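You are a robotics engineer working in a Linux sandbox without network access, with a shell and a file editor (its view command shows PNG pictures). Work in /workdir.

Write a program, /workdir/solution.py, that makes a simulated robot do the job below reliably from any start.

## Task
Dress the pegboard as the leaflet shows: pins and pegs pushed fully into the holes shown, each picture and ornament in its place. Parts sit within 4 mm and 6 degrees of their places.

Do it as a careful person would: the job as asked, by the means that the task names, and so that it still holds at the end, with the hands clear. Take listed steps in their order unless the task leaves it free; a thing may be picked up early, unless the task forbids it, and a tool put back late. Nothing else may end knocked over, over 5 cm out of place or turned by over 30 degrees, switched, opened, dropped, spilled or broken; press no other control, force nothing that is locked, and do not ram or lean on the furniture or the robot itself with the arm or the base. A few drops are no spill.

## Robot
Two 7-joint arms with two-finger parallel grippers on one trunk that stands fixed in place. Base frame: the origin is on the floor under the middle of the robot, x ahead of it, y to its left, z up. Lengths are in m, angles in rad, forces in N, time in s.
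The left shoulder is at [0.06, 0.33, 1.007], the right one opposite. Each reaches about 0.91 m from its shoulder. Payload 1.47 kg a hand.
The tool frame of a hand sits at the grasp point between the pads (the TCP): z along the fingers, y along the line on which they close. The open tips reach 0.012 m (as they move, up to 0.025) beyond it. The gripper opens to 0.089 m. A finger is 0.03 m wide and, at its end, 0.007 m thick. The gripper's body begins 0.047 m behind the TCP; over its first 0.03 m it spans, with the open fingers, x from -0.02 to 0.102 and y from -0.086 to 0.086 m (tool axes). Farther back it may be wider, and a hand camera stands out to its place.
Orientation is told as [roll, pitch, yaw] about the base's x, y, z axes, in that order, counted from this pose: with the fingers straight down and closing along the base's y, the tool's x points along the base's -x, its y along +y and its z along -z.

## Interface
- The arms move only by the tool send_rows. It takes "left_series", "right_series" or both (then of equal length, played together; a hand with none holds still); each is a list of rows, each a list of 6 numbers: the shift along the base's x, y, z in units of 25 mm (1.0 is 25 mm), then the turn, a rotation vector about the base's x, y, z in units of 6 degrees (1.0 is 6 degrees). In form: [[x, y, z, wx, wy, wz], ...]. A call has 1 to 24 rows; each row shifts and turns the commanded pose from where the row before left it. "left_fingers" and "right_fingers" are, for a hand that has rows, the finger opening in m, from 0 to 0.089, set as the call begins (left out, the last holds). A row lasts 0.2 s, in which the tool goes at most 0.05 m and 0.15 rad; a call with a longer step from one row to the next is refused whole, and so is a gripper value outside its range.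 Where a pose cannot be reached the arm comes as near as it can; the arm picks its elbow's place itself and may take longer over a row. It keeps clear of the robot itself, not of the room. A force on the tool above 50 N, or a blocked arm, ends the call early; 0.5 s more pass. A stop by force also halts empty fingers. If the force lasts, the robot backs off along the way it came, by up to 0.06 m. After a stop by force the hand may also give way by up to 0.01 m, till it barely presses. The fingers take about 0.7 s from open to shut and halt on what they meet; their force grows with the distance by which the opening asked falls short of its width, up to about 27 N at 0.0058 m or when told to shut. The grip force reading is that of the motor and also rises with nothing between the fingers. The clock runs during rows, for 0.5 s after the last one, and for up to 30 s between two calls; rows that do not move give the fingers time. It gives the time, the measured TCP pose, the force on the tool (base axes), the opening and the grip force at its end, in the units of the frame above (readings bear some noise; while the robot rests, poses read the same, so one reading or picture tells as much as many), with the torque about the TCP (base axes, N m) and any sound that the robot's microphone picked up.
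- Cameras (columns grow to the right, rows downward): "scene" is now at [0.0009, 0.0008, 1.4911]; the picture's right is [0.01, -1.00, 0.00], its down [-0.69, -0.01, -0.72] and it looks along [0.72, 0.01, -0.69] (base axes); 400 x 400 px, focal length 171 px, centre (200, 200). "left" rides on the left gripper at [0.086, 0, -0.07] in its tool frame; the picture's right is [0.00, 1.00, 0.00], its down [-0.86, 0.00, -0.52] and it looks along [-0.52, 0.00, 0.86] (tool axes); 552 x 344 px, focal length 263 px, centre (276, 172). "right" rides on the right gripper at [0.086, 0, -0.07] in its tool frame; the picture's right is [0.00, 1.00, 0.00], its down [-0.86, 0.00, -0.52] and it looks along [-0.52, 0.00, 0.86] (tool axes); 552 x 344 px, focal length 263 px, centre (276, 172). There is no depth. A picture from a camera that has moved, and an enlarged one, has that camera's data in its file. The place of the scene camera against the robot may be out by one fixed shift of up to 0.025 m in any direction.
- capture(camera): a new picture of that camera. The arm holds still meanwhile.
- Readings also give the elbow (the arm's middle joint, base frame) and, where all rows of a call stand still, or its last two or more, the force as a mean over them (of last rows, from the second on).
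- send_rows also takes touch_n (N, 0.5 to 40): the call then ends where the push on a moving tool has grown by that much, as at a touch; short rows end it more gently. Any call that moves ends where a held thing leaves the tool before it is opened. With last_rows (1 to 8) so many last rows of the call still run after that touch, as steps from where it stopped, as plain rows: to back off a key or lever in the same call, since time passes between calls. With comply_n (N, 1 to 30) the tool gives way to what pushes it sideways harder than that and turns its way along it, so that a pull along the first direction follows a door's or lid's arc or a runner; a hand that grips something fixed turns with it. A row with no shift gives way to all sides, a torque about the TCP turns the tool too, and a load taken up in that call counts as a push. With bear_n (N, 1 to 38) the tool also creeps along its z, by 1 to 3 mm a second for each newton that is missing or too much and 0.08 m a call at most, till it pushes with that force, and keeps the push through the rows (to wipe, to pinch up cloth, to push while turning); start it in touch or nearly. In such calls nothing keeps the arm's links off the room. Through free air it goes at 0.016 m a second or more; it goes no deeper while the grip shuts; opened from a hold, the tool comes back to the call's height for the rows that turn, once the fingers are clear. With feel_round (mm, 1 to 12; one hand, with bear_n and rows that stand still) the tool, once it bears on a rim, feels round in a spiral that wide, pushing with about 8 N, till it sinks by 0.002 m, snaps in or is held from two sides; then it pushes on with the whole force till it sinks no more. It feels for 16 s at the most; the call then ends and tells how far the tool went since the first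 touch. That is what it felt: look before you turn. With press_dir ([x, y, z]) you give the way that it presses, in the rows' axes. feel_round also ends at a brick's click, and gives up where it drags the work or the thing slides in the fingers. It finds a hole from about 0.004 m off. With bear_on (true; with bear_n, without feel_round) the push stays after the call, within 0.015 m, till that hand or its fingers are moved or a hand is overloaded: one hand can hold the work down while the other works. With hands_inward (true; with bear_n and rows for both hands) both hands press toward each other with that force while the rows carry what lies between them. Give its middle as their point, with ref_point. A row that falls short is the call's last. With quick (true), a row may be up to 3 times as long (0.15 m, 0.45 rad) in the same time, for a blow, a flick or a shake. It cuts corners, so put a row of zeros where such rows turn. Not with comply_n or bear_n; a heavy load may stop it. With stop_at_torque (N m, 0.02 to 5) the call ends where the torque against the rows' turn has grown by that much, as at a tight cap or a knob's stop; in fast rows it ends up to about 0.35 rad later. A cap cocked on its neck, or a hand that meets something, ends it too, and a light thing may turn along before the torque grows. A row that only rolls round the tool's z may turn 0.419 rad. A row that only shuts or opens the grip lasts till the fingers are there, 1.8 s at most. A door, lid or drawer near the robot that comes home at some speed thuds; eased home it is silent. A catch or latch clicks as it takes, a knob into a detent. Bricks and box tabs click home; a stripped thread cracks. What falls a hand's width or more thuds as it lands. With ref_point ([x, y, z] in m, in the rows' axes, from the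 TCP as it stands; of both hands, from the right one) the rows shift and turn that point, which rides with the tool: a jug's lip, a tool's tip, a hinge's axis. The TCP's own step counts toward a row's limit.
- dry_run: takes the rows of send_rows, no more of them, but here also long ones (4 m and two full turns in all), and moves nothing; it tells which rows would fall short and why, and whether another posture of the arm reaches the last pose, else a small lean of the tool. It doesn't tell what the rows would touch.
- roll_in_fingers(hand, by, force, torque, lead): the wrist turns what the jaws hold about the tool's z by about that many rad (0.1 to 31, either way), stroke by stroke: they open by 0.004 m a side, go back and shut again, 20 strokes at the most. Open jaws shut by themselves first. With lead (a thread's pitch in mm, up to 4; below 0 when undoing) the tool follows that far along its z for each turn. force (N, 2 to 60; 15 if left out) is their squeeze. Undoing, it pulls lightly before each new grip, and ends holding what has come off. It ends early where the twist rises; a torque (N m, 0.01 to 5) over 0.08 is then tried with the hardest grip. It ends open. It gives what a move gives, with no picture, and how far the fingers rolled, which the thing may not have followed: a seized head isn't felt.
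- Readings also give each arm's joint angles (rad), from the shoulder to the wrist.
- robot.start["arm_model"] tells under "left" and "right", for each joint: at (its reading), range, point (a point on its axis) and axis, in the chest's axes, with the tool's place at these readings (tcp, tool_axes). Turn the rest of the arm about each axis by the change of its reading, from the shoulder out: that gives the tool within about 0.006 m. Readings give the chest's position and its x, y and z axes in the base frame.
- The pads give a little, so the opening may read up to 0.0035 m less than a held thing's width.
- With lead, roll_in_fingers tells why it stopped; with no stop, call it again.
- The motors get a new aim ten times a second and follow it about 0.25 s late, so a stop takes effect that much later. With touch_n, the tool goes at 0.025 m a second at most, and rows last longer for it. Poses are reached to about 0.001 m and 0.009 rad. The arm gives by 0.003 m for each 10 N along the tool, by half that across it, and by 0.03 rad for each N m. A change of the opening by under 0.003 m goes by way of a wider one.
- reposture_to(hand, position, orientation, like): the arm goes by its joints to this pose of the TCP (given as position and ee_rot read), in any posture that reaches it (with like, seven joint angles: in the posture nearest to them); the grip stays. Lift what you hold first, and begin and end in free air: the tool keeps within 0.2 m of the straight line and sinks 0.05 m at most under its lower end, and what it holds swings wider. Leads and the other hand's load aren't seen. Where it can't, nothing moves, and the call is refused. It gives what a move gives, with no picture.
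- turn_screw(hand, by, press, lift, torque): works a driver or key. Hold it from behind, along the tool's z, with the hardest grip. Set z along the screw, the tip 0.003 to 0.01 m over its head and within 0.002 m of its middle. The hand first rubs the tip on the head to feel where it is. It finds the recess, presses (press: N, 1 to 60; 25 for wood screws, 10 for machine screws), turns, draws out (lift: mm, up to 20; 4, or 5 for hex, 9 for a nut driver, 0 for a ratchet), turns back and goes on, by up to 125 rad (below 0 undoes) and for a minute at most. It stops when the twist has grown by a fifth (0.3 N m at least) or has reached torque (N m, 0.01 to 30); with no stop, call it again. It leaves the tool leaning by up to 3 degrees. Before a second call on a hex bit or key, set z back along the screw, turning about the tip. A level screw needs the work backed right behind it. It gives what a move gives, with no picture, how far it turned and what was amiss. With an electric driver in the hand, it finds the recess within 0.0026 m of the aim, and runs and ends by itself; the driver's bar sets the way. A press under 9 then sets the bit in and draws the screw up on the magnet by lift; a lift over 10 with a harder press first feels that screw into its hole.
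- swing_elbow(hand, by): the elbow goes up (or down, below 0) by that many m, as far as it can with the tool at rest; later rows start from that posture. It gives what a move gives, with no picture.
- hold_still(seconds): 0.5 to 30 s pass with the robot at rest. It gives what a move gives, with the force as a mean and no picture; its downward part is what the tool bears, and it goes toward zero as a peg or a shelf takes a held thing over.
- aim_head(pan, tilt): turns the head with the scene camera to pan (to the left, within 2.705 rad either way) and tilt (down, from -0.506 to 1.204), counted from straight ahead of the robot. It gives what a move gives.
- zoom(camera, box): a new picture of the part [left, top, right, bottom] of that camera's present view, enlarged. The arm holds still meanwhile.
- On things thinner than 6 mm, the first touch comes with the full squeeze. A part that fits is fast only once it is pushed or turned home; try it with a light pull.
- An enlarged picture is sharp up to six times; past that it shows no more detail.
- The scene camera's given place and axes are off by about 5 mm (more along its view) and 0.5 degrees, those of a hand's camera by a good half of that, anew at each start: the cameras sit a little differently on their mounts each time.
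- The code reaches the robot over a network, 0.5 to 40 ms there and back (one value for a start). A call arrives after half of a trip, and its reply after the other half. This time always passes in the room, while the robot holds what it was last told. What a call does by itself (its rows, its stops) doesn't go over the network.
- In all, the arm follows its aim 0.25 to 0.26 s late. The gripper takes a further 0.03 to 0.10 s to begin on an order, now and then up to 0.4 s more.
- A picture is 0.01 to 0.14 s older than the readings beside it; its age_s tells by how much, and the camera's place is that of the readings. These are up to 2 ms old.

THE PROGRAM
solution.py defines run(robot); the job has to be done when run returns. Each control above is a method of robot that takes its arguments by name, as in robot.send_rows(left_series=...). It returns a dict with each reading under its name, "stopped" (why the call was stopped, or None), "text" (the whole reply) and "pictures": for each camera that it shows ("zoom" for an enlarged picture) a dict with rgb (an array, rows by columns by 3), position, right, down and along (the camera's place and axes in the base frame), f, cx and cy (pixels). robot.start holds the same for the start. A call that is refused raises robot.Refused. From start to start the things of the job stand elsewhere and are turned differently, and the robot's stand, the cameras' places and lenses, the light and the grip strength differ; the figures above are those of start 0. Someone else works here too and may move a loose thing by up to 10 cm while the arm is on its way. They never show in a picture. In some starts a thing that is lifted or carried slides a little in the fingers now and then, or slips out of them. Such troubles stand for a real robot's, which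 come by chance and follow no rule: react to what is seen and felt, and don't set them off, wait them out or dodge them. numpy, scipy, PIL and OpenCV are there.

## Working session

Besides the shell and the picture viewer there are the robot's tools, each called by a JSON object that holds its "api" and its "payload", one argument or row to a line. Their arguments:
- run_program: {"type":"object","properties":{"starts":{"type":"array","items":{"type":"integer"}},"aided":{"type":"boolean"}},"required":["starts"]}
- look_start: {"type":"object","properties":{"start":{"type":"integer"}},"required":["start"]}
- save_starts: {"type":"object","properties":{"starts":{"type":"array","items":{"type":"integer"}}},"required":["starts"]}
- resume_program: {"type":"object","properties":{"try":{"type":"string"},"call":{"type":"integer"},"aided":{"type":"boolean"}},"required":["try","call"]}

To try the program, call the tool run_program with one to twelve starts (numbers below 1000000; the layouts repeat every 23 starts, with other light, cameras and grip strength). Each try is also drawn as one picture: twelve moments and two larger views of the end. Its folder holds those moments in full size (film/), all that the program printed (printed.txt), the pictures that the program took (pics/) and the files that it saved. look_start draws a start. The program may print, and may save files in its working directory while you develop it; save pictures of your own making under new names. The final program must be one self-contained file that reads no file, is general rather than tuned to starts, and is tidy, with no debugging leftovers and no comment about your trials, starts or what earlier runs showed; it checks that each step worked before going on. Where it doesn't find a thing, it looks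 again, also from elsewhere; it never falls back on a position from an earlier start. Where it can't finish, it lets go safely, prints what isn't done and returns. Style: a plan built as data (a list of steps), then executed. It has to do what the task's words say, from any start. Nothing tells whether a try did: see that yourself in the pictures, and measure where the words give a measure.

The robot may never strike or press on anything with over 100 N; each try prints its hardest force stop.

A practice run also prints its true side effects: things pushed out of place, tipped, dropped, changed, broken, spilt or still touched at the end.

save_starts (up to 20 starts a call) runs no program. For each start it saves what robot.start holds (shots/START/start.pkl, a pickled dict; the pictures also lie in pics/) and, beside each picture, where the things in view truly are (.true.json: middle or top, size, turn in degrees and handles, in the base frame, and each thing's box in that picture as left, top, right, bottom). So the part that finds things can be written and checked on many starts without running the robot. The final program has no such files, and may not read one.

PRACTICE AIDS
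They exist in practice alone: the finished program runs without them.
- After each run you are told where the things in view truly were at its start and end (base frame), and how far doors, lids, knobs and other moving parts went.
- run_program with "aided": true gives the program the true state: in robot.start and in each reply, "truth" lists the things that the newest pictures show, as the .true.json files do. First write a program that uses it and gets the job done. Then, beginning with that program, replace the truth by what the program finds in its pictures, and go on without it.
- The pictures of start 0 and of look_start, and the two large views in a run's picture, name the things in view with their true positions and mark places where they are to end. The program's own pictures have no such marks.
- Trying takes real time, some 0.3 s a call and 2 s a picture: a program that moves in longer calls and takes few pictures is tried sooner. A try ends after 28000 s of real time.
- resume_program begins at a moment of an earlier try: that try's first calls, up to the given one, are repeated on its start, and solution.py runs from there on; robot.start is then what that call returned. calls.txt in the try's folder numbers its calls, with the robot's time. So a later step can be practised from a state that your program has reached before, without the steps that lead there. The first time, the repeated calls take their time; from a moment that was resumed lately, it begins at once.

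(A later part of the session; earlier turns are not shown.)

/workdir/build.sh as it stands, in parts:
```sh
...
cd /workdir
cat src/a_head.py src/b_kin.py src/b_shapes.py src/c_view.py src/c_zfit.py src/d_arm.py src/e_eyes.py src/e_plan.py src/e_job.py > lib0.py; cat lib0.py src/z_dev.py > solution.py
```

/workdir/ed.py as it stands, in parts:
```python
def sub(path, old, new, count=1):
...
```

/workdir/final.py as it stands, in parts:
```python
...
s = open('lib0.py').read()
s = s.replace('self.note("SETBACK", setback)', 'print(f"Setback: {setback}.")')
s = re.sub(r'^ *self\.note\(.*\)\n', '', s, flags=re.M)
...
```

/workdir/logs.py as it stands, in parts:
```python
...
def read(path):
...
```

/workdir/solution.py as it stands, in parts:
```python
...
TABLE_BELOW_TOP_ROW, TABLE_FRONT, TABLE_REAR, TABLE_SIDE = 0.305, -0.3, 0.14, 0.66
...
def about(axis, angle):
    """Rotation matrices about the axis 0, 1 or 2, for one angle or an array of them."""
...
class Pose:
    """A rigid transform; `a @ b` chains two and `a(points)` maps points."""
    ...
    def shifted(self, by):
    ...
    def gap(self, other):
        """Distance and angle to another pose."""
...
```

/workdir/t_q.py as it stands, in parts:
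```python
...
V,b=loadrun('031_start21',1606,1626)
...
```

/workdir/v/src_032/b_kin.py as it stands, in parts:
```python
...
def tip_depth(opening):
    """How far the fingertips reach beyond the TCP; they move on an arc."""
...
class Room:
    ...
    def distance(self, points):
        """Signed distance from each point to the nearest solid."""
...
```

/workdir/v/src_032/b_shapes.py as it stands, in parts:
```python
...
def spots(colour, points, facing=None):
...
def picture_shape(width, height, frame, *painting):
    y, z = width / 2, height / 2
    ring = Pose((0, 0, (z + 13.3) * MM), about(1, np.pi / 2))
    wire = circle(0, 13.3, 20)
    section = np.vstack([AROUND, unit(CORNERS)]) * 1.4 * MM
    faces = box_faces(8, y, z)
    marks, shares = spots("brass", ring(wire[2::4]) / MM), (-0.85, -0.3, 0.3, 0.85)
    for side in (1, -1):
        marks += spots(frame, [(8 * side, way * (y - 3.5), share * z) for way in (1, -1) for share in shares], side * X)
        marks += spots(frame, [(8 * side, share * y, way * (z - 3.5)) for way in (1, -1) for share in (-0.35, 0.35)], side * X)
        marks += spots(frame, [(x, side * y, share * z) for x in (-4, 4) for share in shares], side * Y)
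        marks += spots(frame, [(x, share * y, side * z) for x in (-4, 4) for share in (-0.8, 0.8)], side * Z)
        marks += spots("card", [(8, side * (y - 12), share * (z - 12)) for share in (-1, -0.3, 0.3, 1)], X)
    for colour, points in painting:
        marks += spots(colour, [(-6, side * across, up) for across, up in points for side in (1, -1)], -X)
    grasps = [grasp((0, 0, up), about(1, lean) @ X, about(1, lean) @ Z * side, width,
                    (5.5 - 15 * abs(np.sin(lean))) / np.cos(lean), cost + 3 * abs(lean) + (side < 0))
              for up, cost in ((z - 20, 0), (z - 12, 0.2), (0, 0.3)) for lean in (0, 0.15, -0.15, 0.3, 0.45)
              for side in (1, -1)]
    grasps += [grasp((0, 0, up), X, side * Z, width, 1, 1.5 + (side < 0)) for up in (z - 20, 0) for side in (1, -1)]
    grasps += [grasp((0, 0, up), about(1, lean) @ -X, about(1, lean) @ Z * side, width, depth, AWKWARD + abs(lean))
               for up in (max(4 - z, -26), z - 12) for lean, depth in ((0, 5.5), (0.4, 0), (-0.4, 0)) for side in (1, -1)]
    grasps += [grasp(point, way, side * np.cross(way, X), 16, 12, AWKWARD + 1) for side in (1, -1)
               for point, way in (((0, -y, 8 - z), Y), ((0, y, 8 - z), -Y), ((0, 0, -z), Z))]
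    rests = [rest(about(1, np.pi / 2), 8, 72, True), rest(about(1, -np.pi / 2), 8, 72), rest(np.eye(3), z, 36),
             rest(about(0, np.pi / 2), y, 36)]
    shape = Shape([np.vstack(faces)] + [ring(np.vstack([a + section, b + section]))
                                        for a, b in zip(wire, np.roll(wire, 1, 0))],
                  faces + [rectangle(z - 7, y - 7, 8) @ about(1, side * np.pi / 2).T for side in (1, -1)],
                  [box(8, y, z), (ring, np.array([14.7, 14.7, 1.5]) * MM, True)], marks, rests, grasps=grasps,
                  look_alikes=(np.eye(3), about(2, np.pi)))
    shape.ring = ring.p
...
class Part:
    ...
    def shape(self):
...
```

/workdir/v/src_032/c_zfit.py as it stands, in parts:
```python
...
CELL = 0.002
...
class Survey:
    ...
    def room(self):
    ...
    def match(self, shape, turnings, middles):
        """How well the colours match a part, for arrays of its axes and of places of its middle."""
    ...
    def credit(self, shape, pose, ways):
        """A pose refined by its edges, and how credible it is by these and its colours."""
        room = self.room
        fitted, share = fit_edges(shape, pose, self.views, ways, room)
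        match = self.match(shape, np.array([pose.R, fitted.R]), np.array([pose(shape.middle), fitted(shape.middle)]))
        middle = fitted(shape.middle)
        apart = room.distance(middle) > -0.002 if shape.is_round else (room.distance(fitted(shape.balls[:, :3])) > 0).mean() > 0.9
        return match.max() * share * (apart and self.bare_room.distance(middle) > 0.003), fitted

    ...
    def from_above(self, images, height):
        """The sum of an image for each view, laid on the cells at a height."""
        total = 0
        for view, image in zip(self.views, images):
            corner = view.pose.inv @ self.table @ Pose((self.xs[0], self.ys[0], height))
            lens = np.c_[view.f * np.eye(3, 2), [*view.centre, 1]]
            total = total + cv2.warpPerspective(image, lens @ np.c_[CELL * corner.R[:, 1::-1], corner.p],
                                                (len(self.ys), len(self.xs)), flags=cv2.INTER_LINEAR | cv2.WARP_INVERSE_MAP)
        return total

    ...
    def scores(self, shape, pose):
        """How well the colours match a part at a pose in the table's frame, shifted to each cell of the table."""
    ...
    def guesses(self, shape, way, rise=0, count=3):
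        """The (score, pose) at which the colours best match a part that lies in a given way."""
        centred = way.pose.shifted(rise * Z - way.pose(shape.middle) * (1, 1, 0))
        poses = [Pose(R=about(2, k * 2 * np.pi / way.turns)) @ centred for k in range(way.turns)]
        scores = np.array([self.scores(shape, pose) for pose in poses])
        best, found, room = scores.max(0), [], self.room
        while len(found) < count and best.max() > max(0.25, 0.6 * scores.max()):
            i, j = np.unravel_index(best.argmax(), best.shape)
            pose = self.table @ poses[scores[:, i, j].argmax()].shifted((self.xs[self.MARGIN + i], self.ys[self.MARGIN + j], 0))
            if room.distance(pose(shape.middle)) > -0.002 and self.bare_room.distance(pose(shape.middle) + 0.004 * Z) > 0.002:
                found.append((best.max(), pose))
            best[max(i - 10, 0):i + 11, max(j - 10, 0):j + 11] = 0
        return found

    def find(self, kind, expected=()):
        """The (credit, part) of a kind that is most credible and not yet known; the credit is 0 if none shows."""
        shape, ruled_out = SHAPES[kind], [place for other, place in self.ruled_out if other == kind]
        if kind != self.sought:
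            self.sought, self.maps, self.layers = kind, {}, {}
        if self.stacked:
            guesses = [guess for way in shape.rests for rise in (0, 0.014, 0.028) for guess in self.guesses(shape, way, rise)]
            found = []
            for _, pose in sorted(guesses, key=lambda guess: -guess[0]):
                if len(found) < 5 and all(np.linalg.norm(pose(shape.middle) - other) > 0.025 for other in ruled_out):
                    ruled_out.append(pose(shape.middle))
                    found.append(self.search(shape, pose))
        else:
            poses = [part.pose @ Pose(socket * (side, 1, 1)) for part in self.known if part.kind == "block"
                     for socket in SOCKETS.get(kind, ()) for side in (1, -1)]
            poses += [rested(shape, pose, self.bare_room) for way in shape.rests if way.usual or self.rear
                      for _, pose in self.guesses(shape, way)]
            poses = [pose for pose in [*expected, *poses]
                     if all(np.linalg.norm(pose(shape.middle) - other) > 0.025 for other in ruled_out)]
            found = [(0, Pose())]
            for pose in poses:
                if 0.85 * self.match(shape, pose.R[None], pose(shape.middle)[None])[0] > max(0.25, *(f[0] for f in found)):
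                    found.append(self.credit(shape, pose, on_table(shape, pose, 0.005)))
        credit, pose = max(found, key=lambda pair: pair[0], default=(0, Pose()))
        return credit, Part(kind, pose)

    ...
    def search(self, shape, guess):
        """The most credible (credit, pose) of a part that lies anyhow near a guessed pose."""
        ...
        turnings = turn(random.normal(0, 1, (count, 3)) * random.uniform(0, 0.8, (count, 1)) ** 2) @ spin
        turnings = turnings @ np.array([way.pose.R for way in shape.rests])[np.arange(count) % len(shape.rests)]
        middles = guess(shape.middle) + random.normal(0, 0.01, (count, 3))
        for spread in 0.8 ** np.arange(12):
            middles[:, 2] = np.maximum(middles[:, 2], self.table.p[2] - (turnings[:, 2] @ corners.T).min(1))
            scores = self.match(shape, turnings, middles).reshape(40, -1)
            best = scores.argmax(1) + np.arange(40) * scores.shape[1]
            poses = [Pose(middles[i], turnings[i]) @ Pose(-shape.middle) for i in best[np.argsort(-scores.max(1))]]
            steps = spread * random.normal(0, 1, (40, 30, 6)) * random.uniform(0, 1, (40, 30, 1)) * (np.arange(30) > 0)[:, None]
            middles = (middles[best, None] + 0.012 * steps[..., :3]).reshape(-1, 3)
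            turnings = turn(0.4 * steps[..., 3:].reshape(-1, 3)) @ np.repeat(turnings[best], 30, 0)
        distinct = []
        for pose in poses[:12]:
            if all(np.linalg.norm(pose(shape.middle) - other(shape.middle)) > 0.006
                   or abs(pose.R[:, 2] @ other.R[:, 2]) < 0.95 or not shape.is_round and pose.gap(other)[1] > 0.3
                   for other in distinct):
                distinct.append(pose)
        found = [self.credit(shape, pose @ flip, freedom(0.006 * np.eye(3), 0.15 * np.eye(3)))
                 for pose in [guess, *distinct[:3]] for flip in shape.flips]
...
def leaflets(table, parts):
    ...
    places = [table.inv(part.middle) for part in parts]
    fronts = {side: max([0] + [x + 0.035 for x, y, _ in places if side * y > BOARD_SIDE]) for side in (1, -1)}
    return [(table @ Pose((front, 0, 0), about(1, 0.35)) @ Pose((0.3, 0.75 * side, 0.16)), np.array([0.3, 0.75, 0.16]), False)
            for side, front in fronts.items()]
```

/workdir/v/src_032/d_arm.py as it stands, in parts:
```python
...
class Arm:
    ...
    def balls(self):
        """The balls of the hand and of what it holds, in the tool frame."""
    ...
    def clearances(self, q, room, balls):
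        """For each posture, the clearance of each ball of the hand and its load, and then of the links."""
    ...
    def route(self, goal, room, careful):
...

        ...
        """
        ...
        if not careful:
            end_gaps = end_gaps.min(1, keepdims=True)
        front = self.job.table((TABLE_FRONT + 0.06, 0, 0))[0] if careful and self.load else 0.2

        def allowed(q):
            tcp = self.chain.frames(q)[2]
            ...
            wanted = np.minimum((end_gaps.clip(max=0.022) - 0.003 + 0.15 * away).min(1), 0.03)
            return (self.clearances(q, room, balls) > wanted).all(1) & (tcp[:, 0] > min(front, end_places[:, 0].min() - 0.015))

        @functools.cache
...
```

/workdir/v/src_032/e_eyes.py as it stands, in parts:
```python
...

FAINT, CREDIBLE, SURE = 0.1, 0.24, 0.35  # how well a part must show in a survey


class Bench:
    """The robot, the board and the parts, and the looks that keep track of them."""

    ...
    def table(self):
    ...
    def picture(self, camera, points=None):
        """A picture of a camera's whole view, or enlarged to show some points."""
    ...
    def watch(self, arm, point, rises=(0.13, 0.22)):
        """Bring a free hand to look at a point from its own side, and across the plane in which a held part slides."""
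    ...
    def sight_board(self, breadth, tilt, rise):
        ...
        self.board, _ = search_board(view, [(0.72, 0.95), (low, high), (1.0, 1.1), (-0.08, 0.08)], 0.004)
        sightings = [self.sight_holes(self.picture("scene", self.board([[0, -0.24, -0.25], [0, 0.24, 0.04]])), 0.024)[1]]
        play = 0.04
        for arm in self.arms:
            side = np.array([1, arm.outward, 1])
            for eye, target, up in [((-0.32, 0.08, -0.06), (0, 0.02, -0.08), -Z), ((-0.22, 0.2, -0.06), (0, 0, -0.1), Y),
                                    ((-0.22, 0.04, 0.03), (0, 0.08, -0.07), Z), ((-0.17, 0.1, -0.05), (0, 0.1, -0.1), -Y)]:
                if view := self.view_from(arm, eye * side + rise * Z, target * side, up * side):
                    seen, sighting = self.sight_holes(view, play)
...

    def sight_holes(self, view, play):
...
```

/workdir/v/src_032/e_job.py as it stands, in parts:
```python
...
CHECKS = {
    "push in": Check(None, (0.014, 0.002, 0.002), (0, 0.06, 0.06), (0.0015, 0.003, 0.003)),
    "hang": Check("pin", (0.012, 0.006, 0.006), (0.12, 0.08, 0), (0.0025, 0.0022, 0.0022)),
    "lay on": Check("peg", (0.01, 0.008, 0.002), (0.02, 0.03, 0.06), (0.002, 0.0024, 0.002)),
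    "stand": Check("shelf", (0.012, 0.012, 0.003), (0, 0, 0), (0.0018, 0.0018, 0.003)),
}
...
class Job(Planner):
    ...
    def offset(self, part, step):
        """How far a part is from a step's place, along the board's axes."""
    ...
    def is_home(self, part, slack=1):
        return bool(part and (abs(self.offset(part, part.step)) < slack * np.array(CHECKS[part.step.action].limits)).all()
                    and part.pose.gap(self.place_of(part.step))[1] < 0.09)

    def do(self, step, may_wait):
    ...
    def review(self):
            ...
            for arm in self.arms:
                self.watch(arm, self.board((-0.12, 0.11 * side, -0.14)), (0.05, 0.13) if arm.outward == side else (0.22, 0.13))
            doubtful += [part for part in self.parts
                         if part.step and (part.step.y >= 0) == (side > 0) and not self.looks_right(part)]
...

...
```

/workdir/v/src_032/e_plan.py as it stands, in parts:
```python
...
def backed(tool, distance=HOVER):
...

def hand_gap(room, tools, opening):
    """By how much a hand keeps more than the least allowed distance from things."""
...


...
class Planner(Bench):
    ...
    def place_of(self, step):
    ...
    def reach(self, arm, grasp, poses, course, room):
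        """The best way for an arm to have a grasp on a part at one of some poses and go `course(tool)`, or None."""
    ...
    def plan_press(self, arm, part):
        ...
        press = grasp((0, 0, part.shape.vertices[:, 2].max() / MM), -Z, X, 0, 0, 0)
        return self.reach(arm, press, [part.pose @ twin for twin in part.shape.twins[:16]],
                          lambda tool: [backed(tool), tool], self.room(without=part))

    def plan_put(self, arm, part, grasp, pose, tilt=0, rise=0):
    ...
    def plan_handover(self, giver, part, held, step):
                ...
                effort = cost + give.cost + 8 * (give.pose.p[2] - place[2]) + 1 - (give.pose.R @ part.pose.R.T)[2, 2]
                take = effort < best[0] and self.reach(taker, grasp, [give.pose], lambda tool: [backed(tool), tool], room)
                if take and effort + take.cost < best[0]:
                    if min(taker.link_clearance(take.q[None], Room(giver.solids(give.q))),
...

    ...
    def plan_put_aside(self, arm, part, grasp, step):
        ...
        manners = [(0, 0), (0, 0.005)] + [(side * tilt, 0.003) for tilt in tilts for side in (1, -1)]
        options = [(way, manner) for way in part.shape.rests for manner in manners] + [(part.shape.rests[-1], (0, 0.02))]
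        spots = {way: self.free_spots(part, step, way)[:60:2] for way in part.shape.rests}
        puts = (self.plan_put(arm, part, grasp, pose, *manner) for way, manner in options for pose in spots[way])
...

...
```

```bash
cd /workdir && cat src/b_kin.py src/c_view.py && sed -n 1,120p src/c_zfit.py
```

```text
# ---------------------------------------------------------------------------------------------- the arms' shape

CAMERA_MOUNT = Pose((0.086, 0, -0.07), np.array([[0, 1, 0], [-0.8566, 0, -0.516], [-0.516, 0, 0.8566]]).T)
WIDE_OPEN = 0.089


def tip_depth(opening):
    """How far the fingertips reach beyond the TCP; they move on an arc."""
    return np.sqrt(0.055 ** 2 - (opening / 2 - 0.009) ** 2) - 0.0299


def hand_balls(opening):
    """Balls (x, y, z, radius) that cover a hand in its tool frame; the first PAD_BALLS are the pads."""
    tip, half = tip_depth(opening), opening / 2
    knuckle = np.arcsin((half - 0.009) / 0.055) + 0.4
    pads = [(x, half + y, tip - z, 0.0037) for x in (-0.0115, 0, 0.0115) for y, z in ((0.0045, 0.0035), (0.009, 0.011))]
    pads += [(x, half + y, tip - 0.021, 0.0065) for x in (-0.009, 0.009) for y in (0.006, 0.011)]
    pads += [(x, half + y, tip - 0.032, 0.008) for x in (-0.008, 0.008) for y in (0.008, 0.0155)]
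    links = [(0.006, half + 0.012, tip - 0.046, 0.011), (-0.006, half + 0.012, tip - 0.046, 0.011),
             (0, half + 0.02, tip - 0.046, 0.011),
             (0, half + 0.027, tip - 0.061, 0.013),
             (0, 0.035 + 0.044 * np.sin(knuckle), 0.044 * np.cos(knuckle) - 0.091, 0.012),
             (0, 0.034, -0.068, 0.025), (0, 0.024, -0.094, 0.034), (0, 0.04, -0.155, 0.014),
             (-0.05, 0.0116, -0.086, 0.007), (-0.05, 0.0116, -0.113, 0.007), (-0.045, 0.005, -0.099, 0.012)]
    body = [(0, 0, -0.068, 0.025), (0, 0, -0.125, 0.044), (0, 0, -0.16, 0.043), (0, 0, -0.195, 0.043),
            (0, 0, -0.232, 0.048), (0.088, 0, -0.072, 0.022), (0.066, 0, -0.088, 0.009), (0.05, 0, -0.1, 0.009)]
    mirrored = [(x, side * y, z, r) for x, y, z, r in pads + links for side in (1, -1)]
    return np.array(mirrored + body)


PAD_BALLS = 28


def finger_corners(opening):
    """Corners of the finger on the tool's +y side."""
    sections = [(0, 0, 0.007), (0.04, 0, 0.02), (0.065, 0.012, 0.045)]
    return np.array([(x, opening / 2 + y, tip_depth(opening) - back) for back, *ys in sections for y in ys
                     for x in (-0.015, 0.015)])


def finger_solids(tool, opening):
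    """Boxes for the fingers of a hand, as they hide things from the other one."""
    return [(tool @ Pose((0, side * (opening / 2 + thick), tip_depth(opening) - back)), np.array([0.015, thick, long]), False)
            for side in (1, -1) for back, long, thick in ((0.01, 0.01, 0.004), (0.035, 0.015, 0.009), (0.09, 0.04, 0.022))]


class Chain:
    """Forward and closed-form inverse kinematics of one arm."""

    def __init__(self, model, chest):
        points, axes = np.vstack([model["point"], model["tcp"]]), unit(np.array(model["axis"]))
        for j, reading in enumerate(model["at"]):
            back = turn(-reading * axes[j])
            points[j + 1:] = (points[j + 1:] - points[j]) @ back.T + points[j]
            axes[j:] = axes[j:] @ back.T
        self.sign, self.shoulder = np.sign(axes[0, 2]), points[0] + chest
        self.upper, self.fore, self.hand = [(points[b] - points[a]) * (1, 0, 1) for a, b in ((0, 3), (3, 5), (5, 7))]
        self.low, self.high = np.array(model["range"]).T

    def frames(self, q):
        """Elbow, wrist, TCP, forearm axes and tool axes for an array of postures."""
        s = self.sign
        upper = about(2, s * q[:, 0]) @ about(1, q[:, 1]) @ about(2, s * q[:, 2])
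        fore = upper @ about(1, q[:, 3])
        cuff = fore @ about(2, s * q[:, 4])
        hand = cuff @ about(1, q[:, 5])
        elbow = self.shoulder + upper @ self.upper
        wrist = elbow + fore @ self.fore
        return elbow, wrist, wrist + hand @ self.hand, cuff, hand @ about(2, s * q[:, 6] + np.pi)

    def pose(self, q):
        _, _, tcp, _, axes = self.frames(q[None])
        return Pose(tcp[0], axes[0])

    def link_balls(self, q):
        """Centres (postures x balls x 3) and radii of balls that cover the arm's links."""
        elbow, wrist, tcp, cuff, axes = self.frames(q)
        side, along = cuff[:, :, 1], cuff[:, :, 2]
        centres = [wrist + 0.035 * side, wrist - 0.035 * side, (wrist + tcp - 0.22 * axes[:, :, 2]) / 2]
        centres += [wrist - d * along for d in (0.07, 0.14, 0.21, 0.28)]
        centres += [self.shoulder + share * (elbow - self.shoulder) for share in (1, 0.6)]
        return np.stack(centres, 1), np.array([0.052, 0.052, 0.05, 0.08, 0.075, 0.065, 0.065, 0.08, 0.075])

    def postures(self, pose, count=72, margin=0.2):
        """Joint angles that reach a pose, sampled along the last joint."""
        s, q7 = self.sign, np.linspace(self.low[6] + margin, self.high[6] - margin, count)
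        hand = pose.R @ about(2, -s * q7 - np.pi)
        reach = pose.p - hand @ self.hand - self.shoulder
        a, b = np.linalg.norm(self.upper), np.linalg.norm(self.fore)
        bend = ((reach ** 2).sum(1) - a * a - b * b) / (2 * a * b)
        q4 = np.arccos(bend.clip(-1, 1)) + np.arcsin(self.upper[0] / a) - np.arcsin(self.fore[0] / b)
        in_fore, in_hand = about(1, -q4) @ self.upper + self.fore, np.einsum("nij,ni->nj", hand, reach)
        lean = in_fore[:, 2] / np.hypot(in_hand[:, 0], in_hand[:, 2])
        valid, found = (bend < 0.96) & (abs(lean) < 1), []
        for side in (1, -1):
            q6 = np.arctan2(-in_hand[:, 0], in_hand[:, 2]) + side * np.arccos(lean.clip(-1, 1))
            cuff = hand @ about(1, -q6)
            in_cuff = np.einsum("nij,ni->nj", cuff, reach)
            q5 = np.arctan2(in_fore[:, 1], in_fore[:, 0]) - np.arctan2(in_cuff[:, 1], in_cuff[:, 0])
            m = cuff @ about(2, -q5) @ about(1, -q4)
            q1, q3 = np.arctan2(m[:, 1, 2], m[:, 0, 2]), np.arctan2(m[:, 2, 1], -m[:, 2, 0])
            for flip in (0, np.pi):
                q2 = np.arccos(m[:, 2, 2].clip(-1, 1)) * np.cos(flip)
                angles = [wrap(s * q1 + flip), q2, wrap(s * q3 + flip), q4, wrap(s * q5), wrap(q6 - 0.7) + 0.7, q7]
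                found.append(np.stack(angles, 1)[valid])
        q = np.concatenate(found)
        return q[self.slack(q) >= margin - 1e-6]

    def slack(self, q):
        return np.minimum(q - self.low, self.high - q).min(-1)

    def drawn_to(self, q, places):
        """Postures near an array of postures that have the TCP near given places."""
        for _ in range(5):
            tcp = self.frames((q[:, None] + 1e-5 * np.eye(8, 7, -1)).reshape(-1, 7))[2].reshape(-1, 8, 3)
            steps = np.linalg.pinv((tcp[:, 1:] - tcp[:, :1]) / 1e-5, rcond=0.05)
            q = np.clip(q + np.einsum("ni,nij->nj", places - tcp[:, 0], steps), self.low + 0.2, self.high - 0.2)
        return q

    def follow(self, q, poses):
        """The postures that least joint motion gives along a list of poses, or None if it fails."""
        trail = []
        for pose in poses:
            for _ in range(12):
                _, _, tcp, _, axes = self.frames(np.vstack([q, q + 1e-5 * np.eye(7)]))
                error = np.r_[pose.p - tcp[0], 0.3 * turn_of(pose.R @ axes[0].T)]
                if np.linalg.norm(error) < 5e-4:
                    break
                spin = axes[1:] @ axes[0].T
                jacobian = np.c_[tcp[1:] - tcp[0], 0.3 * spin[:, (2, 0, 1), (1, 2, 0)]].T / 1e-5
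                q = q + jacobian.T @ np.linalg.solve(jacobian @ jacobian.T + 1e-4 * np.eye(6), error)
            else:
                return None
            if self.slack(q) < 0.08:
                return None
            trail.append(q)
        return np.array(trail)


class Room:
    """Boxes and cylinders to keep clear of: (pose, half sizes, whether round about its z)."""

    def __init__(self, solids):
        self.centres = np.array([pose.p for pose, _, _ in solids])
        self.axes = np.array([pose.R for pose, _, _ in solids])
        self.halves = np.array([half for _, half, _ in solids])
        self.round = np.array([is_round for _, _, is_round in solids])

    def distance(self, points):
        """Signed distance from each point to the nearest solid."""
        flat = points.reshape(-1, 3)
        low, high = flat.min(0) - 0.13, flat.max(0) + 0.13
        nearest = np.full(len(flat), 0.13)
        for centre, axes, half, is_round in zip(self.centres, self.axes, self.halves, self.round):
            extent = abs(axes) @ half
            if (centre + extent < low).any() or (centre - extent > high).any():
                continue
            x, y, z = abs((flat - centre) @ axes).T
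            x, y = (np.hypot(x, y) - half[0], -1.0) if is_round else (x - half[0], y - half[1])
            z = z - half[2]
            outside = np.sqrt(np.maximum(x, 0) ** 2 + np.maximum(y, 0) ** 2 + np.maximum(z, 0) ** 2)
            nearest = np.minimum(nearest, outside + np.minimum(np.maximum(np.maximum(x, y), z), 0))
        return nearest.reshape(points.shape[:-1])

    def clearance(self, poses, balls):
        """Clearance of each ball at each of the poses that carry them."""
        axes, places = np.array([pose.R for pose in poses]), np.array([pose.p for pose in poses])
        return self.distance(np.einsum("nij,bj->nbi", axes, balls[:, :3]) + places[:, None]) - balls[:, 3]


# ---------------------------------------------------------------------------------------------- pictures

def stated_pose(picture):
    axes = np.array([picture["right"], picture["down"], picture["along"]], float).T
    return Pose(picture["position"], Rotation.from_matrix(axes).as_matrix())


class View:
    """A picture with its camera's place: what carries the camera, and how the camera sits on it."""

    def __init__(self, camera, picture, carrier, mounts, opening=None):
        self.camera, self.carrier, self.mounts = camera, carrier, mounts
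        self.rgb = np.ascontiguousarray(picture["rgb"])
        self.f, self.centre = picture["f"], np.array([picture["cx"], picture["cy"]]) - 0.5
        self.size = np.array(self.rgb.shape[1::-1])
        self.clear = np.ones(self.rgb.shape[:2], np.float32)
        if opening is not None:
            for side in (1, -1):
                self.blank(self.clear, [carrier(finger_corners(opening) * (1, side, 1))], 2)

    @property
    def pose(self):
        return self.carrier @ self.mounts[self.camera]

    def project(self, points, pose=None):
        local = (pose or self.pose).inv(points)
        return self.centre + self.f * local[..., :2] / np.maximum(local[..., 2:], 1e-3)

    def inside(self, pixels, border=2):
        return ((pixels >= border) & (pixels <= self.size - 1 - border)).all(-1)

    def scale(self, point):
        """Pixels per metre at a point."""
        return self.f / max(self.pose.inv(point)[2], 1e-3)

    def blank(self, image, bodies, margin):
        """Set an image to zero where convex bodies show."""
        for body in bodies:
            hull = cv2.convexHull(np.rint(self.project(body)).clip(-9999, 9999).astype(np.int32))
            cv2.fillConvexPoly(image, hull, 0)
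            cv2.polylines(image, [hull], True, 0, margin)


def sample(image, pixels):
    """Bilinear values of an image at an array of (column, row) places; 0 outside."""
    places = pixels.reshape(len(pixels), -1, 2).clip(-9999, 9999).astype(np.float32)
    return cv2.remap(image, places, None, cv2.INTER_LINEAR).reshape(pixels.shape[:-1] + image.shape[2:])


# ---------------------------------------------------------------------------------------------- the board

def board_pose(x, y, z, yaw):
    return Pose((x, y, z), about(2, yaw))


def search_board(view, spans, step):
    """The board pose, among a grid of x, y, z and yaw spans, whose holes fall on the most dark spots."""
    radius = HOLE_RADIUS * view.scale(np.mean(spans[:3], axis=1))
    light = np.log(view.rgb[..., 0].astype(np.float32) + 10)
    size = int(5 * radius) | 1
    closed = cv2.morphologyEx(cv2.GaussianBlur(light, (0, 0), 0.3 * radius), cv2.MORPH_CLOSE, np.ones((size, size)))
    spots = cv2.GaussianBlur(light, (0, 0), 2.0 * radius) - cv2.GaussianBlur(light, (0, 0), 0.7 * radius)
    spots = np.clip(spots, -0.1, 0.1) * (closed - light > -0.1)
    xs, ys, zs = [np.arange(low, high + 1e-9, pitch) for (low, high), pitch in zip(spans, (3 * step, step, step))]
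    places = np.stack(np.meshgrid(xs, ys, zs), -1).reshape(-1, 3)
    best = (-np.inf, None)
    for yaw in np.arange(spans[3][0], spans[3][1] + 1e-9, 0.04):
        total = np.zeros(len(places))
        for offset in HOLES @ about(2, yaw).T:
            column, row = np.rint(view.project(places + offset)).astype(int).T
            total += spots[row.clip(0, view.size[1] - 1), column.clip(0, view.size[0] - 1)]
        best = max(best, (total.max(), (*places[total.argmax()], yaw)), key=lambda pair: pair[0])
    return board_pose(*best[1]), best[0] / (0.1 * len(HOLES))


def measure_holes(view, board, play):
    """Indices and picture places of the holes that show a clean rim within `play` of where they should."""
    light = view.rgb[..., :2].astype(np.float32).mean(2)
    angles = np.linspace(0, 2 * np.pi, 24, endpoint=False)
    rays = np.stack([0 * angles, np.cos(angles), np.sin(angles)], 1)
    radii = np.linspace(0.4, 1.7, 40) * HOLE_RADIUS
    offsets = np.linspace(-play, play, 15)
    shifts = np.stack(np.meshgrid([0], offsets, offsets), -1).reshape(-1, 3)
    indices, places = [], []
    for index, centre in enumerate(HOLES):
        if not view.inside(view.project(board(centre + (play + 2 * HOLE_RADIUS) * rays))).all():
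            continue
        inner, outer = [sample(light, view.project(board(centre + shifts[:, None] + share * HOLE_RADIUS * rays)))
                        for share in (0.6, 1.5)]
        centre = centre + shifts[np.argmax(np.sort(outer, 1)[:, 3] - inner.mean(1))]
        for _ in range(2):
            profile = sample(light, view.project(board(centre + rays[:, None] * radii[:, None])))
            wood, dark = profile[:, -6:].mean(1), profile[:, 5:11].mean(1)
            share = ((wood[:, None] - profile) / np.maximum(wood - dark, 1)[:, None]).clip(0, 1)
            rim = radii[8] + (share[:, 8:].sum(1) - 0.5) * (radii[1] - radii[0])
            clean = (dark < 0.8 * wood) & (abs(wood / np.median(wood).clip(1) - 1) < 0.2)
            if clean.sum() < 17:
                break
            terms = np.c_[rays[clean, 1:], np.ones(clean.sum())]
            fit = np.linalg.lstsq(terms, rim[clean], rcond=None)[0]
            centre = centre + (0, *fit[:2])
        else:
            if abs(fit[2] - HOLE_RADIUS) < 0.001 and np.std(terms @ fit - rim[clean]) < 0.0005:
                indices.append(index)
                places.append(view.project(board(centre)))
    return np.array(indices, int), np.reshape(places, (-1, 2))


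def calibrate(sightings, board, mounts):
    """Board pose and camera mounts that fit all (view, hole indices, picture places) best."""
    spread = np.concatenate([[0.02] * 3 + [0.01] * 3 if camera == "scene" else [0.003] * 3 + [0.006] * 3
                             for camera in mounts])

    def unpack(x):
        return board_pose(*x[:4]), {camera: mount @ small_pose(x[4 + 6 * i:])
                                    for i, (camera, mount) in enumerate(mounts.items())}

    def misses(x):
        pose, moved = unpack(x)
        errors = [(view.project(pose(HOLES[indices]), view.carrier @ moved[view.camera]) - places).ravel()
                  / (0.6 if view.camera == "scene" else 0.25) for view, indices, places in sightings]
        return np.concatenate(errors + [x[4:] / spread])

    start = np.r_[board.p, turn_of(board.R)[2], 0 * spread]
    fit = least_squares(misses, start, loss="soft_l1", x_scale=0.001)
    return *unpack(fit.x), np.median(abs(fit.fun))


# ---------------------------------------------------------------------------------------------- measuring a part

def along_polygon(corners, pixels, spacing):
    """Points at even steps round a polygon as it shows in a picture, and the picture's normals there."""
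    sides = np.roll(pixels, -1, 0) - pixels
    lengths = np.linalg.norm(sides, axis=1) + 1e-9
    ends = np.cumsum(lengths)
    steps = np.arange(spacing / 2, ends[-1], spacing)
    side = np.searchsorted(ends, steps)
    share = 1 - (ends[side] - steps) / lengths[side]
    points = corners[side] + share[:, None] * (np.roll(corners, -1, 0) - corners)[side]
    return points, (sides[:, ::-1] * (1, -1) / lengths[:, None])[side]


def outline(shape, pose, view, room):
    """Points of a part (base frame) that should show as edges, with their normals in the picture."""
    spacing = max(0.0015 * view.scale(pose(shape.middle)), 3)
    hulls = []
    for body in shape.bodies:
        pixels = view.project(pose(body))
        order = cv2.convexHull(pixels.astype(np.float32), returnPoints=False).ravel()
        hulls.append((pose(body[order]), pixels[order]))
    points, normals = map(np.vstack, zip(*[along_polygon(*hull, spacing) for hull in hulls]))
    beside, covered = view.project(points) + normals, np.zeros(len(points), bool)
    for _, pixels in hulls:
        outward = (np.roll(pixels, -1, 0) - pixels)[:, ::-1] * (1, -1)
        covered |= (beside @ outward.T <= (pixels * outward).sum(1)).all(1)
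    found, eye = [(points[~covered], normals[~covered])], view.pose.p
    for face in map(pose, shape.faces):
        if unit(np.cross(face[1] - face[0], face[2] - face[1])) @ unit(eye - face[0]) > 0.1:
            found.append(along_polygon(face, view.project(face), 1.5 * spacing))
    points, normals = map(np.vstack, zip(*found))
    shown = sample(view.clear, view.project(points)) > 0.99 if len(points) else np.zeros(0, bool)
    points, normals = points[shown], normals[shown]
    if len(points):
        rays = points[:, None] + unit(eye - points)[:, None] * np.geomspace(0.002, 0.09, 12)[:, None]
        shown = room.distance(rays).min(1) > -0.0003
        points, normals = points[shown], normals[shown]
    return points, normals


def edges_near(view, pixels, normals, reach):
    """Offsets (pixels) and strengths (0 to 1) of the clearest edges across each outline point."""
    offsets = np.arange(-reach - 3, reach + 4)
    places = (pixels[:, None, None] + normals[:, None, None] * offsets[:, None, None]
              + (normals[:, ::-1] * (1, -1))[:, None, None] * np.array([-1.5, 0, 1.5])[:, None])
    colours = sample(view.rgb.astype(np.float32), places.clip(0, view.size - 1)).mean(2)
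    change = (2 * (colours[:, 3:-1] - colours[:, 1:-3]) + colours[:, 4:] - colours[:, :-4]) / 3
    level = colours[:, 2:-2].mean(2) + 25
    slope = np.hypot(change.mean(2), 2.5 * change.std(2))
    before, here, after = slope[:, :-2], slope[:, 1:-1], slope[:, 2:]
    contrast = here / level[:, 1:-1] * ((here > before) & (here >= after))
    exact = offsets[3:-3] + (after - before) / (2 * np.maximum(2 * here - before - after, 1e-6))
    best = np.argsort(-contrast, axis=1)[:, :5]
    contrast = np.take_along_axis(contrast, best, 1)
    return np.take_along_axis(exact, best, 1).clip(-reach, reach), contrast ** 2 / (contrast ** 2 + 0.08 ** 2)


def freedom(shifts=(), turns=()):
    """Ways in which a part may have moved: rows of (shift, turn about its middle), each at its full extent."""
    return np.array([np.r_[shift, 0, 0, 0] for shift in shifts] + [np.r_[0, 0, 0, axis] for axis in turns])


def fit_edges(shape, pose, views, ways, room, spans=(1, 0.4, 0.15)):
    """The pose within `ways` whose outline lies best on edges, and the share of the outline that does.

    The search narrows down by `spans`, shares of the ways' extent, and ends with least squares.
    """
    middle, random = pose(shape.middle), np.random.default_rng(0)
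    radius = np.linalg.norm(shape.vertices - shape.middle, axis=1).max()
    extent = np.max(np.linalg.norm(ways[:, :3], axis=1) + radius * np.linalg.norm(ways[:, 3:], axis=1))

    def moved(amounts):
        shift = amounts @ ways
        return Pose(middle + shift[:3], turn(shift[3:])) @ pose.shifted(-middle)

    amounts, share = np.zeros(len(ways)), 0.0
    for span in (*spans, 0, 0):
        rates, offsets, strengths, widths = [], [], [], []
        for view in views:
            points, normals = outline(shape, moved(amounts), view, room)
            if len(points):
                pixels, scale = view.project(points), view.scale(middle)
                motion = ways[:, None, :3] + np.cross(ways[:, None, 3:], points - middle)
                rates.append(((view.project(points + 1e-3 * motion) - pixels) * normals).sum(2).T / 1e-3)
                offset, strength = edges_near(view, pixels, normals, int(span * extent * scale) + 6)
                offsets.append(offset)
                strengths.append(strength)
                widths.append(np.full((len(points), 1), np.hypot(0.9, max(span * extent / 10, 0.0003) * scale)))
        if sum(map(len, rates)) < 12:
            return pose, 0.0
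        rates, offsets, strengths, widths = map(np.vstack, (rates, offsets, strengths, widths))
        if span:
            some = random.permutation(len(rates))[:200]
            best = np.zeros((1, len(ways)))
            for spread in (1, 0.35, 0.15):
                count = min(12 ** len(ways), 1500)
                steps = random.uniform(-spread * span, spread * span, (count, len(ways)))
                trials = np.vstack([best, best[np.arange(count) % len(best)] + steps])
                misses = ((offsets[some] - (trials @ rates[some].T)[..., None]) / widths[some]).astype(np.float32)
                support = (strengths[some] / (1 + misses ** 2)).max(2).mean(1)
                best = trials[np.argsort(0.03 * ((amounts + trials) ** 2).sum(1) - support)[:12]]
            amounts = amounts + best[0]
            continue
        change = np.zeros(len(ways))
        for _ in range(4):
            support = strengths * np.exp(-0.5 * ((offsets - (rates @ change)[:, None]) / widths) ** 2)
            weights = support.max(1) / widths[:, 0] ** 2 * min(1, 40 / len(rates))
            aims = offsets[np.arange(len(rates)), support.argmax(1)]
            change = np.linalg.solve(rates.T * weights @ rates + 4 * np.eye(len(ways)),
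                                     rates.T * weights @ aims - 4 * amounts)
        amounts, share = amounts + change, support.max(1).mean()
    return moved(amounts), share


def measure(shape, pose, views, ways, room):
    """Like fit_edges, but a fit close by counts unless one farther off is clearly better."""
    near, far = [fit_edges(shape, pose, views, ways, room, spans) for spans in ((0.15,), (1, 0.4, 0.15))]
    return far if far[1] > near[1] + 0.07 else near
```

```bash
cd /workdir && cat > /tmp/e2.py <<'E'
from ed import *
K='src/b_kin.py'; S='src/b_shapes.py'; F='src/c_zfit.py'; A='src/d_arm.py'; Y='src/e_eyes.py'; P='src/e_plan.py'; J='src/e_job.py'
sub(K,'''    return [(tool @ Pose((0, side * (opening / 2 + thick), tip_depth(opening) - back)), np.array([0.015, thick, long]), False)
            for side in (1, -1) for back, long, thick in ((0.01, 0.01, 0.004), (0.035, 0.015, 0.009), (0.09, 0.04, 0.022))]
''','''    tip, sections = tip_depth(opening), [(0.01, 0.01, 0.004), (0.035, 0.015, 0.009), (0.09, 0.04, 0.022)]
    return [(tool @ Pose((0, side * (opening / 2 + thick), tip - back)), np.array([0.015, thick, long]), False)
            for side in (1, -1) for back, long, thick in sections]
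''')
sub(K,'''    links = [(0.006, half + 0.012, tip - 0.046, 0.011), (-0.006, half + 0.012, tip - 0.046, 0.011),
             (0, half + 0.02, tip - 0.046, 0.011),
             (0, half + 0.027, tip - 0.061, 0.013),
''','''    links = [(0.006, half + 0.012, tip - 0.046, 0.011), (-0.006, half + 0.012, tip - 0.046, 0.011),
             (0, half + 0.02, tip - 0.046, 0.011), (0, half + 0.027, tip - 0.061, 0.013),
''')
sub(S,'''        marks += spots(frame, [(8 * side, share * y, way * (z - 3.5)) for way in (1, -1) for share in (-0.35, 0.35)], side * X)
''','''        marks += spots(frame, [(8 * side, share * y, way * (z - 3.5)) for way in (1, -1) for share in (-0.35, 0.35)],
                       side * X)
''')
sub(S,'''               for up in (max(4 - z, -26), z - 12) for lean, depth in ((0, 5.5), (0.4, 0), (-0.4, 0)) for side in (1, -1)]
''','''               for up in (max(4 - z, -26), z - 12) for lean, depth in ((0, 5.5), (0.4, 0), (-0.4, 0))
               for side in (1, -1)]
''')
sub(F,'''        apart = room.distance(middle) > -0.002 if shape.is_round else (room.distance(fitted(shape.balls[:, :3])) > 0).mean() > 0.9
''','''        if shape.is_round:
            apart = room.distance(middle) > -0.002
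        else:
            apart = (room.distance(fitted(shape.balls[:, :3])) > 0).mean() > 0.9
''')
sub(F,'''            total = total + cv2.warpPerspective(image, lens @ np.c_[CELL * corner.R[:, 1::-1], corner.p],
                                                (len(self.ys), len(self.xs)), flags=cv2.INTER_LINEAR | cv2.WARP_INVERSE_MAP)
''','''            warp, size = lens @ np.c_[CELL * corner.R[:, 1::-1], corner.p], (len(self.ys), len(self.xs))
            total = total + cv2.warpPerspective(image, warp, size, flags=cv2.INTER_LINEAR | cv2.WARP_INVERSE_MAP)
''')
sub(F,'''            pose = self.table @ poses[scores[:, i, j].argmax()].shifted((self.xs[self.MARGIN + i], self.ys[self.MARGIN + j], 0))
            if room.distance(pose(shape.middle)) > -0.002 and self.bare_room.distance(pose(shape.middle) + 0.004 * Z) > 0.002:
''','''            cell = (self.xs[self.MARGIN + i], self.ys[self.MARGIN + j], 0)
            pose = self.table @ poses[scores[:, i, j].argmax()].shifted(cell)
            middle = pose(shape.middle)
            if room.distance(middle) > -0.002 and self.bare_room.distance(middle + 0.004 * Z) > 0.002:
''')
sub(F,'''            guesses = [guess for way in shape.rests for rise in (0, 0.014, 0.028) for guess in self.guesses(shape, way, rise)]
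''','''            guesses = [guess for way in shape.rests for rise in (0, 0.014, 0.028)
                       for guess in self.guesses(shape, way, rise)]
''')
sub(F,'''                if 0.85 * self.match(shape, pose.R[None], pose(shape.middle)[None])[0] > max(0.25, *(f[0] for f in found)):
''','''                match = self.match(shape, pose.R[None], pose(shape.middle)[None])[0]
                if 0.85 * match > max(0.25, *(credit for credit, _ in found)):
''')
sub(F,'''            steps = spread * random.normal(0, 1, (40, 30, 6)) * random.uniform(0, 1, (40, 30, 1)) * (np.arange(30) > 0)[:, None]
''','''            steps = spread * random.normal(0, 1, (40, 30, 6)) * random.uniform(0, 1, (40, 30, 1))
            steps[:, 0] = 0
''')
sub(F,'''    return [(table @ Pose((front, 0, 0), about(1, 0.35)) @ Pose((0.3, 0.75 * side, 0.16)), np.array([0.3, 0.75, 0.16]), False)
''','''    half = np.array([0.3, 0.75, 0.16])
    return [(table @ Pose((front, 0, 0), about(1, 0.35)) @ Pose(half * (1, side, 1)), half, False)
''')
sub(A,'''            return (self.clearances(q, room, balls) > wanted).all(1) & (tcp[:, 0] > min(front, end_places[:, 0].min() - 0.015))
''','''            return (self.clearances(q, room, balls) > wanted).all(1) & (tcp[:, 0] > front)
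''')
sub(A,'''        front = self.job.table((TABLE_FRONT + 0.06, 0, 0))[0] if careful and self.load else 0.2
''','''        front = self.job.table((TABLE_FRONT + 0.06, 0, 0))[0] if careful and self.load else 0.2
        front = min(front, end_places[:, 0].min() - 0.015)
''')
sub(Y,'''        sightings = [self.sight_holes(self.picture("scene", self.board([[0, -0.24, -0.25], [0, 0.24, 0.04]])), 0.024)[1]]
        play = 0.04
        for arm in self.arms:
            side = np.array([1, arm.outward, 1])
            for eye, target, up in [((-0.32, 0.08, -0.06), (0, 0.02, -0.08), -Z), ((-0.22, 0.2, -0.06), (0, 0, -0.1), Y),
                                    ((-0.22, 0.04, 0.03), (0, 0.08, -0.07), Z), ((-0.17, 0.1, -0.05), (0, 0.1, -0.1), -Y)]:
''','''        view = self.picture("scene", self.board([[0, -0.24, -0.25], [0, 0.24, 0.04]]))
        sightings, play = [self.sight_holes(view, 0.024)[1]], 0.04
        for arm in self.arms:
            side = np.array([1, arm.outward, 1])
            for eye, target, up in BOARD_LOOKS:
''')
sub(Y,'''FAINT, CREDIBLE, SURE = 0.1, 0.24, 0.35  # how well a part must show in a survey
''','''FAINT, CREDIBLE, SURE = 0.1, 0.24, 0.35  # how well a part must show in a survey
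# The left camera's looks at the board's holes as (eye, target, up); the right one's are their mirror images.
BOARD_LOOKS = [((-0.32, 0.08, -0.06), (0, 0.02, -0.08), -Z), ((-0.22, 0.2, -0.06), (0, 0, -0.1), Y),
               ((-0.22, 0.04, 0.03), (0, 0.08, -0.07), Z), ((-0.17, 0.1, -0.05), (0, 0.1, -0.1), -Y)]
''')
sub(P,'''                take = effort < best[0] and self.reach(taker, grasp, [give.pose], lambda tool: [backed(tool), tool], room)
''','''                take = effort < best[0] and self.reach(taker, grasp, [give.pose], straight_in, room)
''')
sub(P,'''        return self.reach(arm, press, [part.pose @ twin for twin in part.shape.twins[:16]],
                          lambda tool: [backed(tool), tool], self.room(without=part))
''','''        poses = [part.pose @ twin for twin in part.shape.twins[:16]]
        return self.reach(arm, press, poses, straight_in, self.room(without=part))
''')
sub(P,'''def hand_gap(room''','''def straight_in(tool):
    return [backed(tool), tool]


def hand_gap(room''')
sub(P,'''        options = [(way, manner) for way in part.shape.rests for manner in manners] + [(part.shape.rests[-1], (0, 0.02))]
''','''        options = [*itertools.product(part.shape.rests, manners), (part.shape.rests[-1], (0, 0.02))]
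''')
sub(J,'''        return bool(part and (abs(self.offset(part, part.step)) < slack * np.array(CHECKS[part.step.action].limits)).all()
                    and part.pose.gap(self.place_of(part.step))[1] < 0.09)
''','''        if not part:
            return False
        near = (abs(self.offset(part, part.step)) < slack * np.array(CHECKS[part.step.action].limits)).all()
        return near and part.pose.gap(self.place_of(part.step))[1] < 0.09
''')
sub(J,'''                self.watch(arm, self.board((-0.12, 0.11 * side, -0.14)), (0.05, 0.13) if arm.outward == side else (0.22, 0.13))
''','''                rises = (0.05, 0.13) if arm.outward == side else (0.22, 0.13)
                self.watch(arm, self.board((-0.12, 0.11 * side, -0.14)), rises)
''')
E
python /tmp/e2.py && sed -i 's/Setback: {setback}\./Beginning again: {setback}./' final.py && python final.py && awk 'length>120 {print FILENAME": "FNR": "length}' solution.py; export OMP_NUM_THREADS=1; python t_q.py; python t_all.py 031_start20; python - <<'E'
import ast,re
s=open('/workdir/solution.py').read(); t=ast.parse(s)
names=[n.name for n in ast.walk(t) if isinstance(n,(ast.FunctionDef,ast.ClassDef))]
names+=[x.id for n in t.body if isinstance(n,ast.Assign) for tg in n.targets for x in ast.walk(tg) if isinstance(x,ast.Name)]
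print([n for n in set(names) if len(re.findall(r'\b'+n+r'\b',s))<2])
print([l for l in s.split('\n') if re.search(r'\b(trial|start \d|run \d|debug|TODO|truth|open\()',l)])
E
tail -25 solution.py; cp solution.py v/final_033.py; cp -r src v/src_033
```

```text
[[-0. -0.  1.]
 [ 0. -1. -0.]
 [ 1.  0. -0.]] [-0.2001  0.06   -0.277 ]
0.36016184672613744 [ 1.2 -0.6  0. ]
031_start20 17s {'reposture_to': 164, 'send_rows': 261} MEET:shelf MEET:shelf
['__post_init__', '__call__', 'lay_on', 'push_in', '__matmul__']
['                trials = np.vstack([best, best[np.arange(count) % len(best)] + steps])', '                misses = ((offsets[some] - (trials @ rates[some].T)[..., None]) / widths[some]).astype(np.float32)', '                best = trials[np.argsort(0.03 * ((amounts + trials) ** 2).sum(1) - support)[:12]]']
    def finish(self):
        """Leave the hands empty and clear."""
        for arm in self.arms:
            with contextlib.suppress(Setback):
                if arm.load:
                    self.lower_and_let_go(arm)
                arm.park()


def supports(step):
    """The steps whose parts bear the part of a step."""
    return [other for other in PLAN if other.kind == CHECKS[step.action].support
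            and abs(other.y - step.y) < 0.07 and abs(other.z - step.z) < 0.02]


def run(robot):
    job = Job(robot)
    try:
        job.dress()
    except Setback as setback:
        print(f"Giving up: {setback}.")
    finally:
        job.finish()
        for step in job.undone():
            print(f"Not done: {step.action} the {step.kind} at {step.y:+.3f} m left, {step.z:+.3f} m up on the board.")
```

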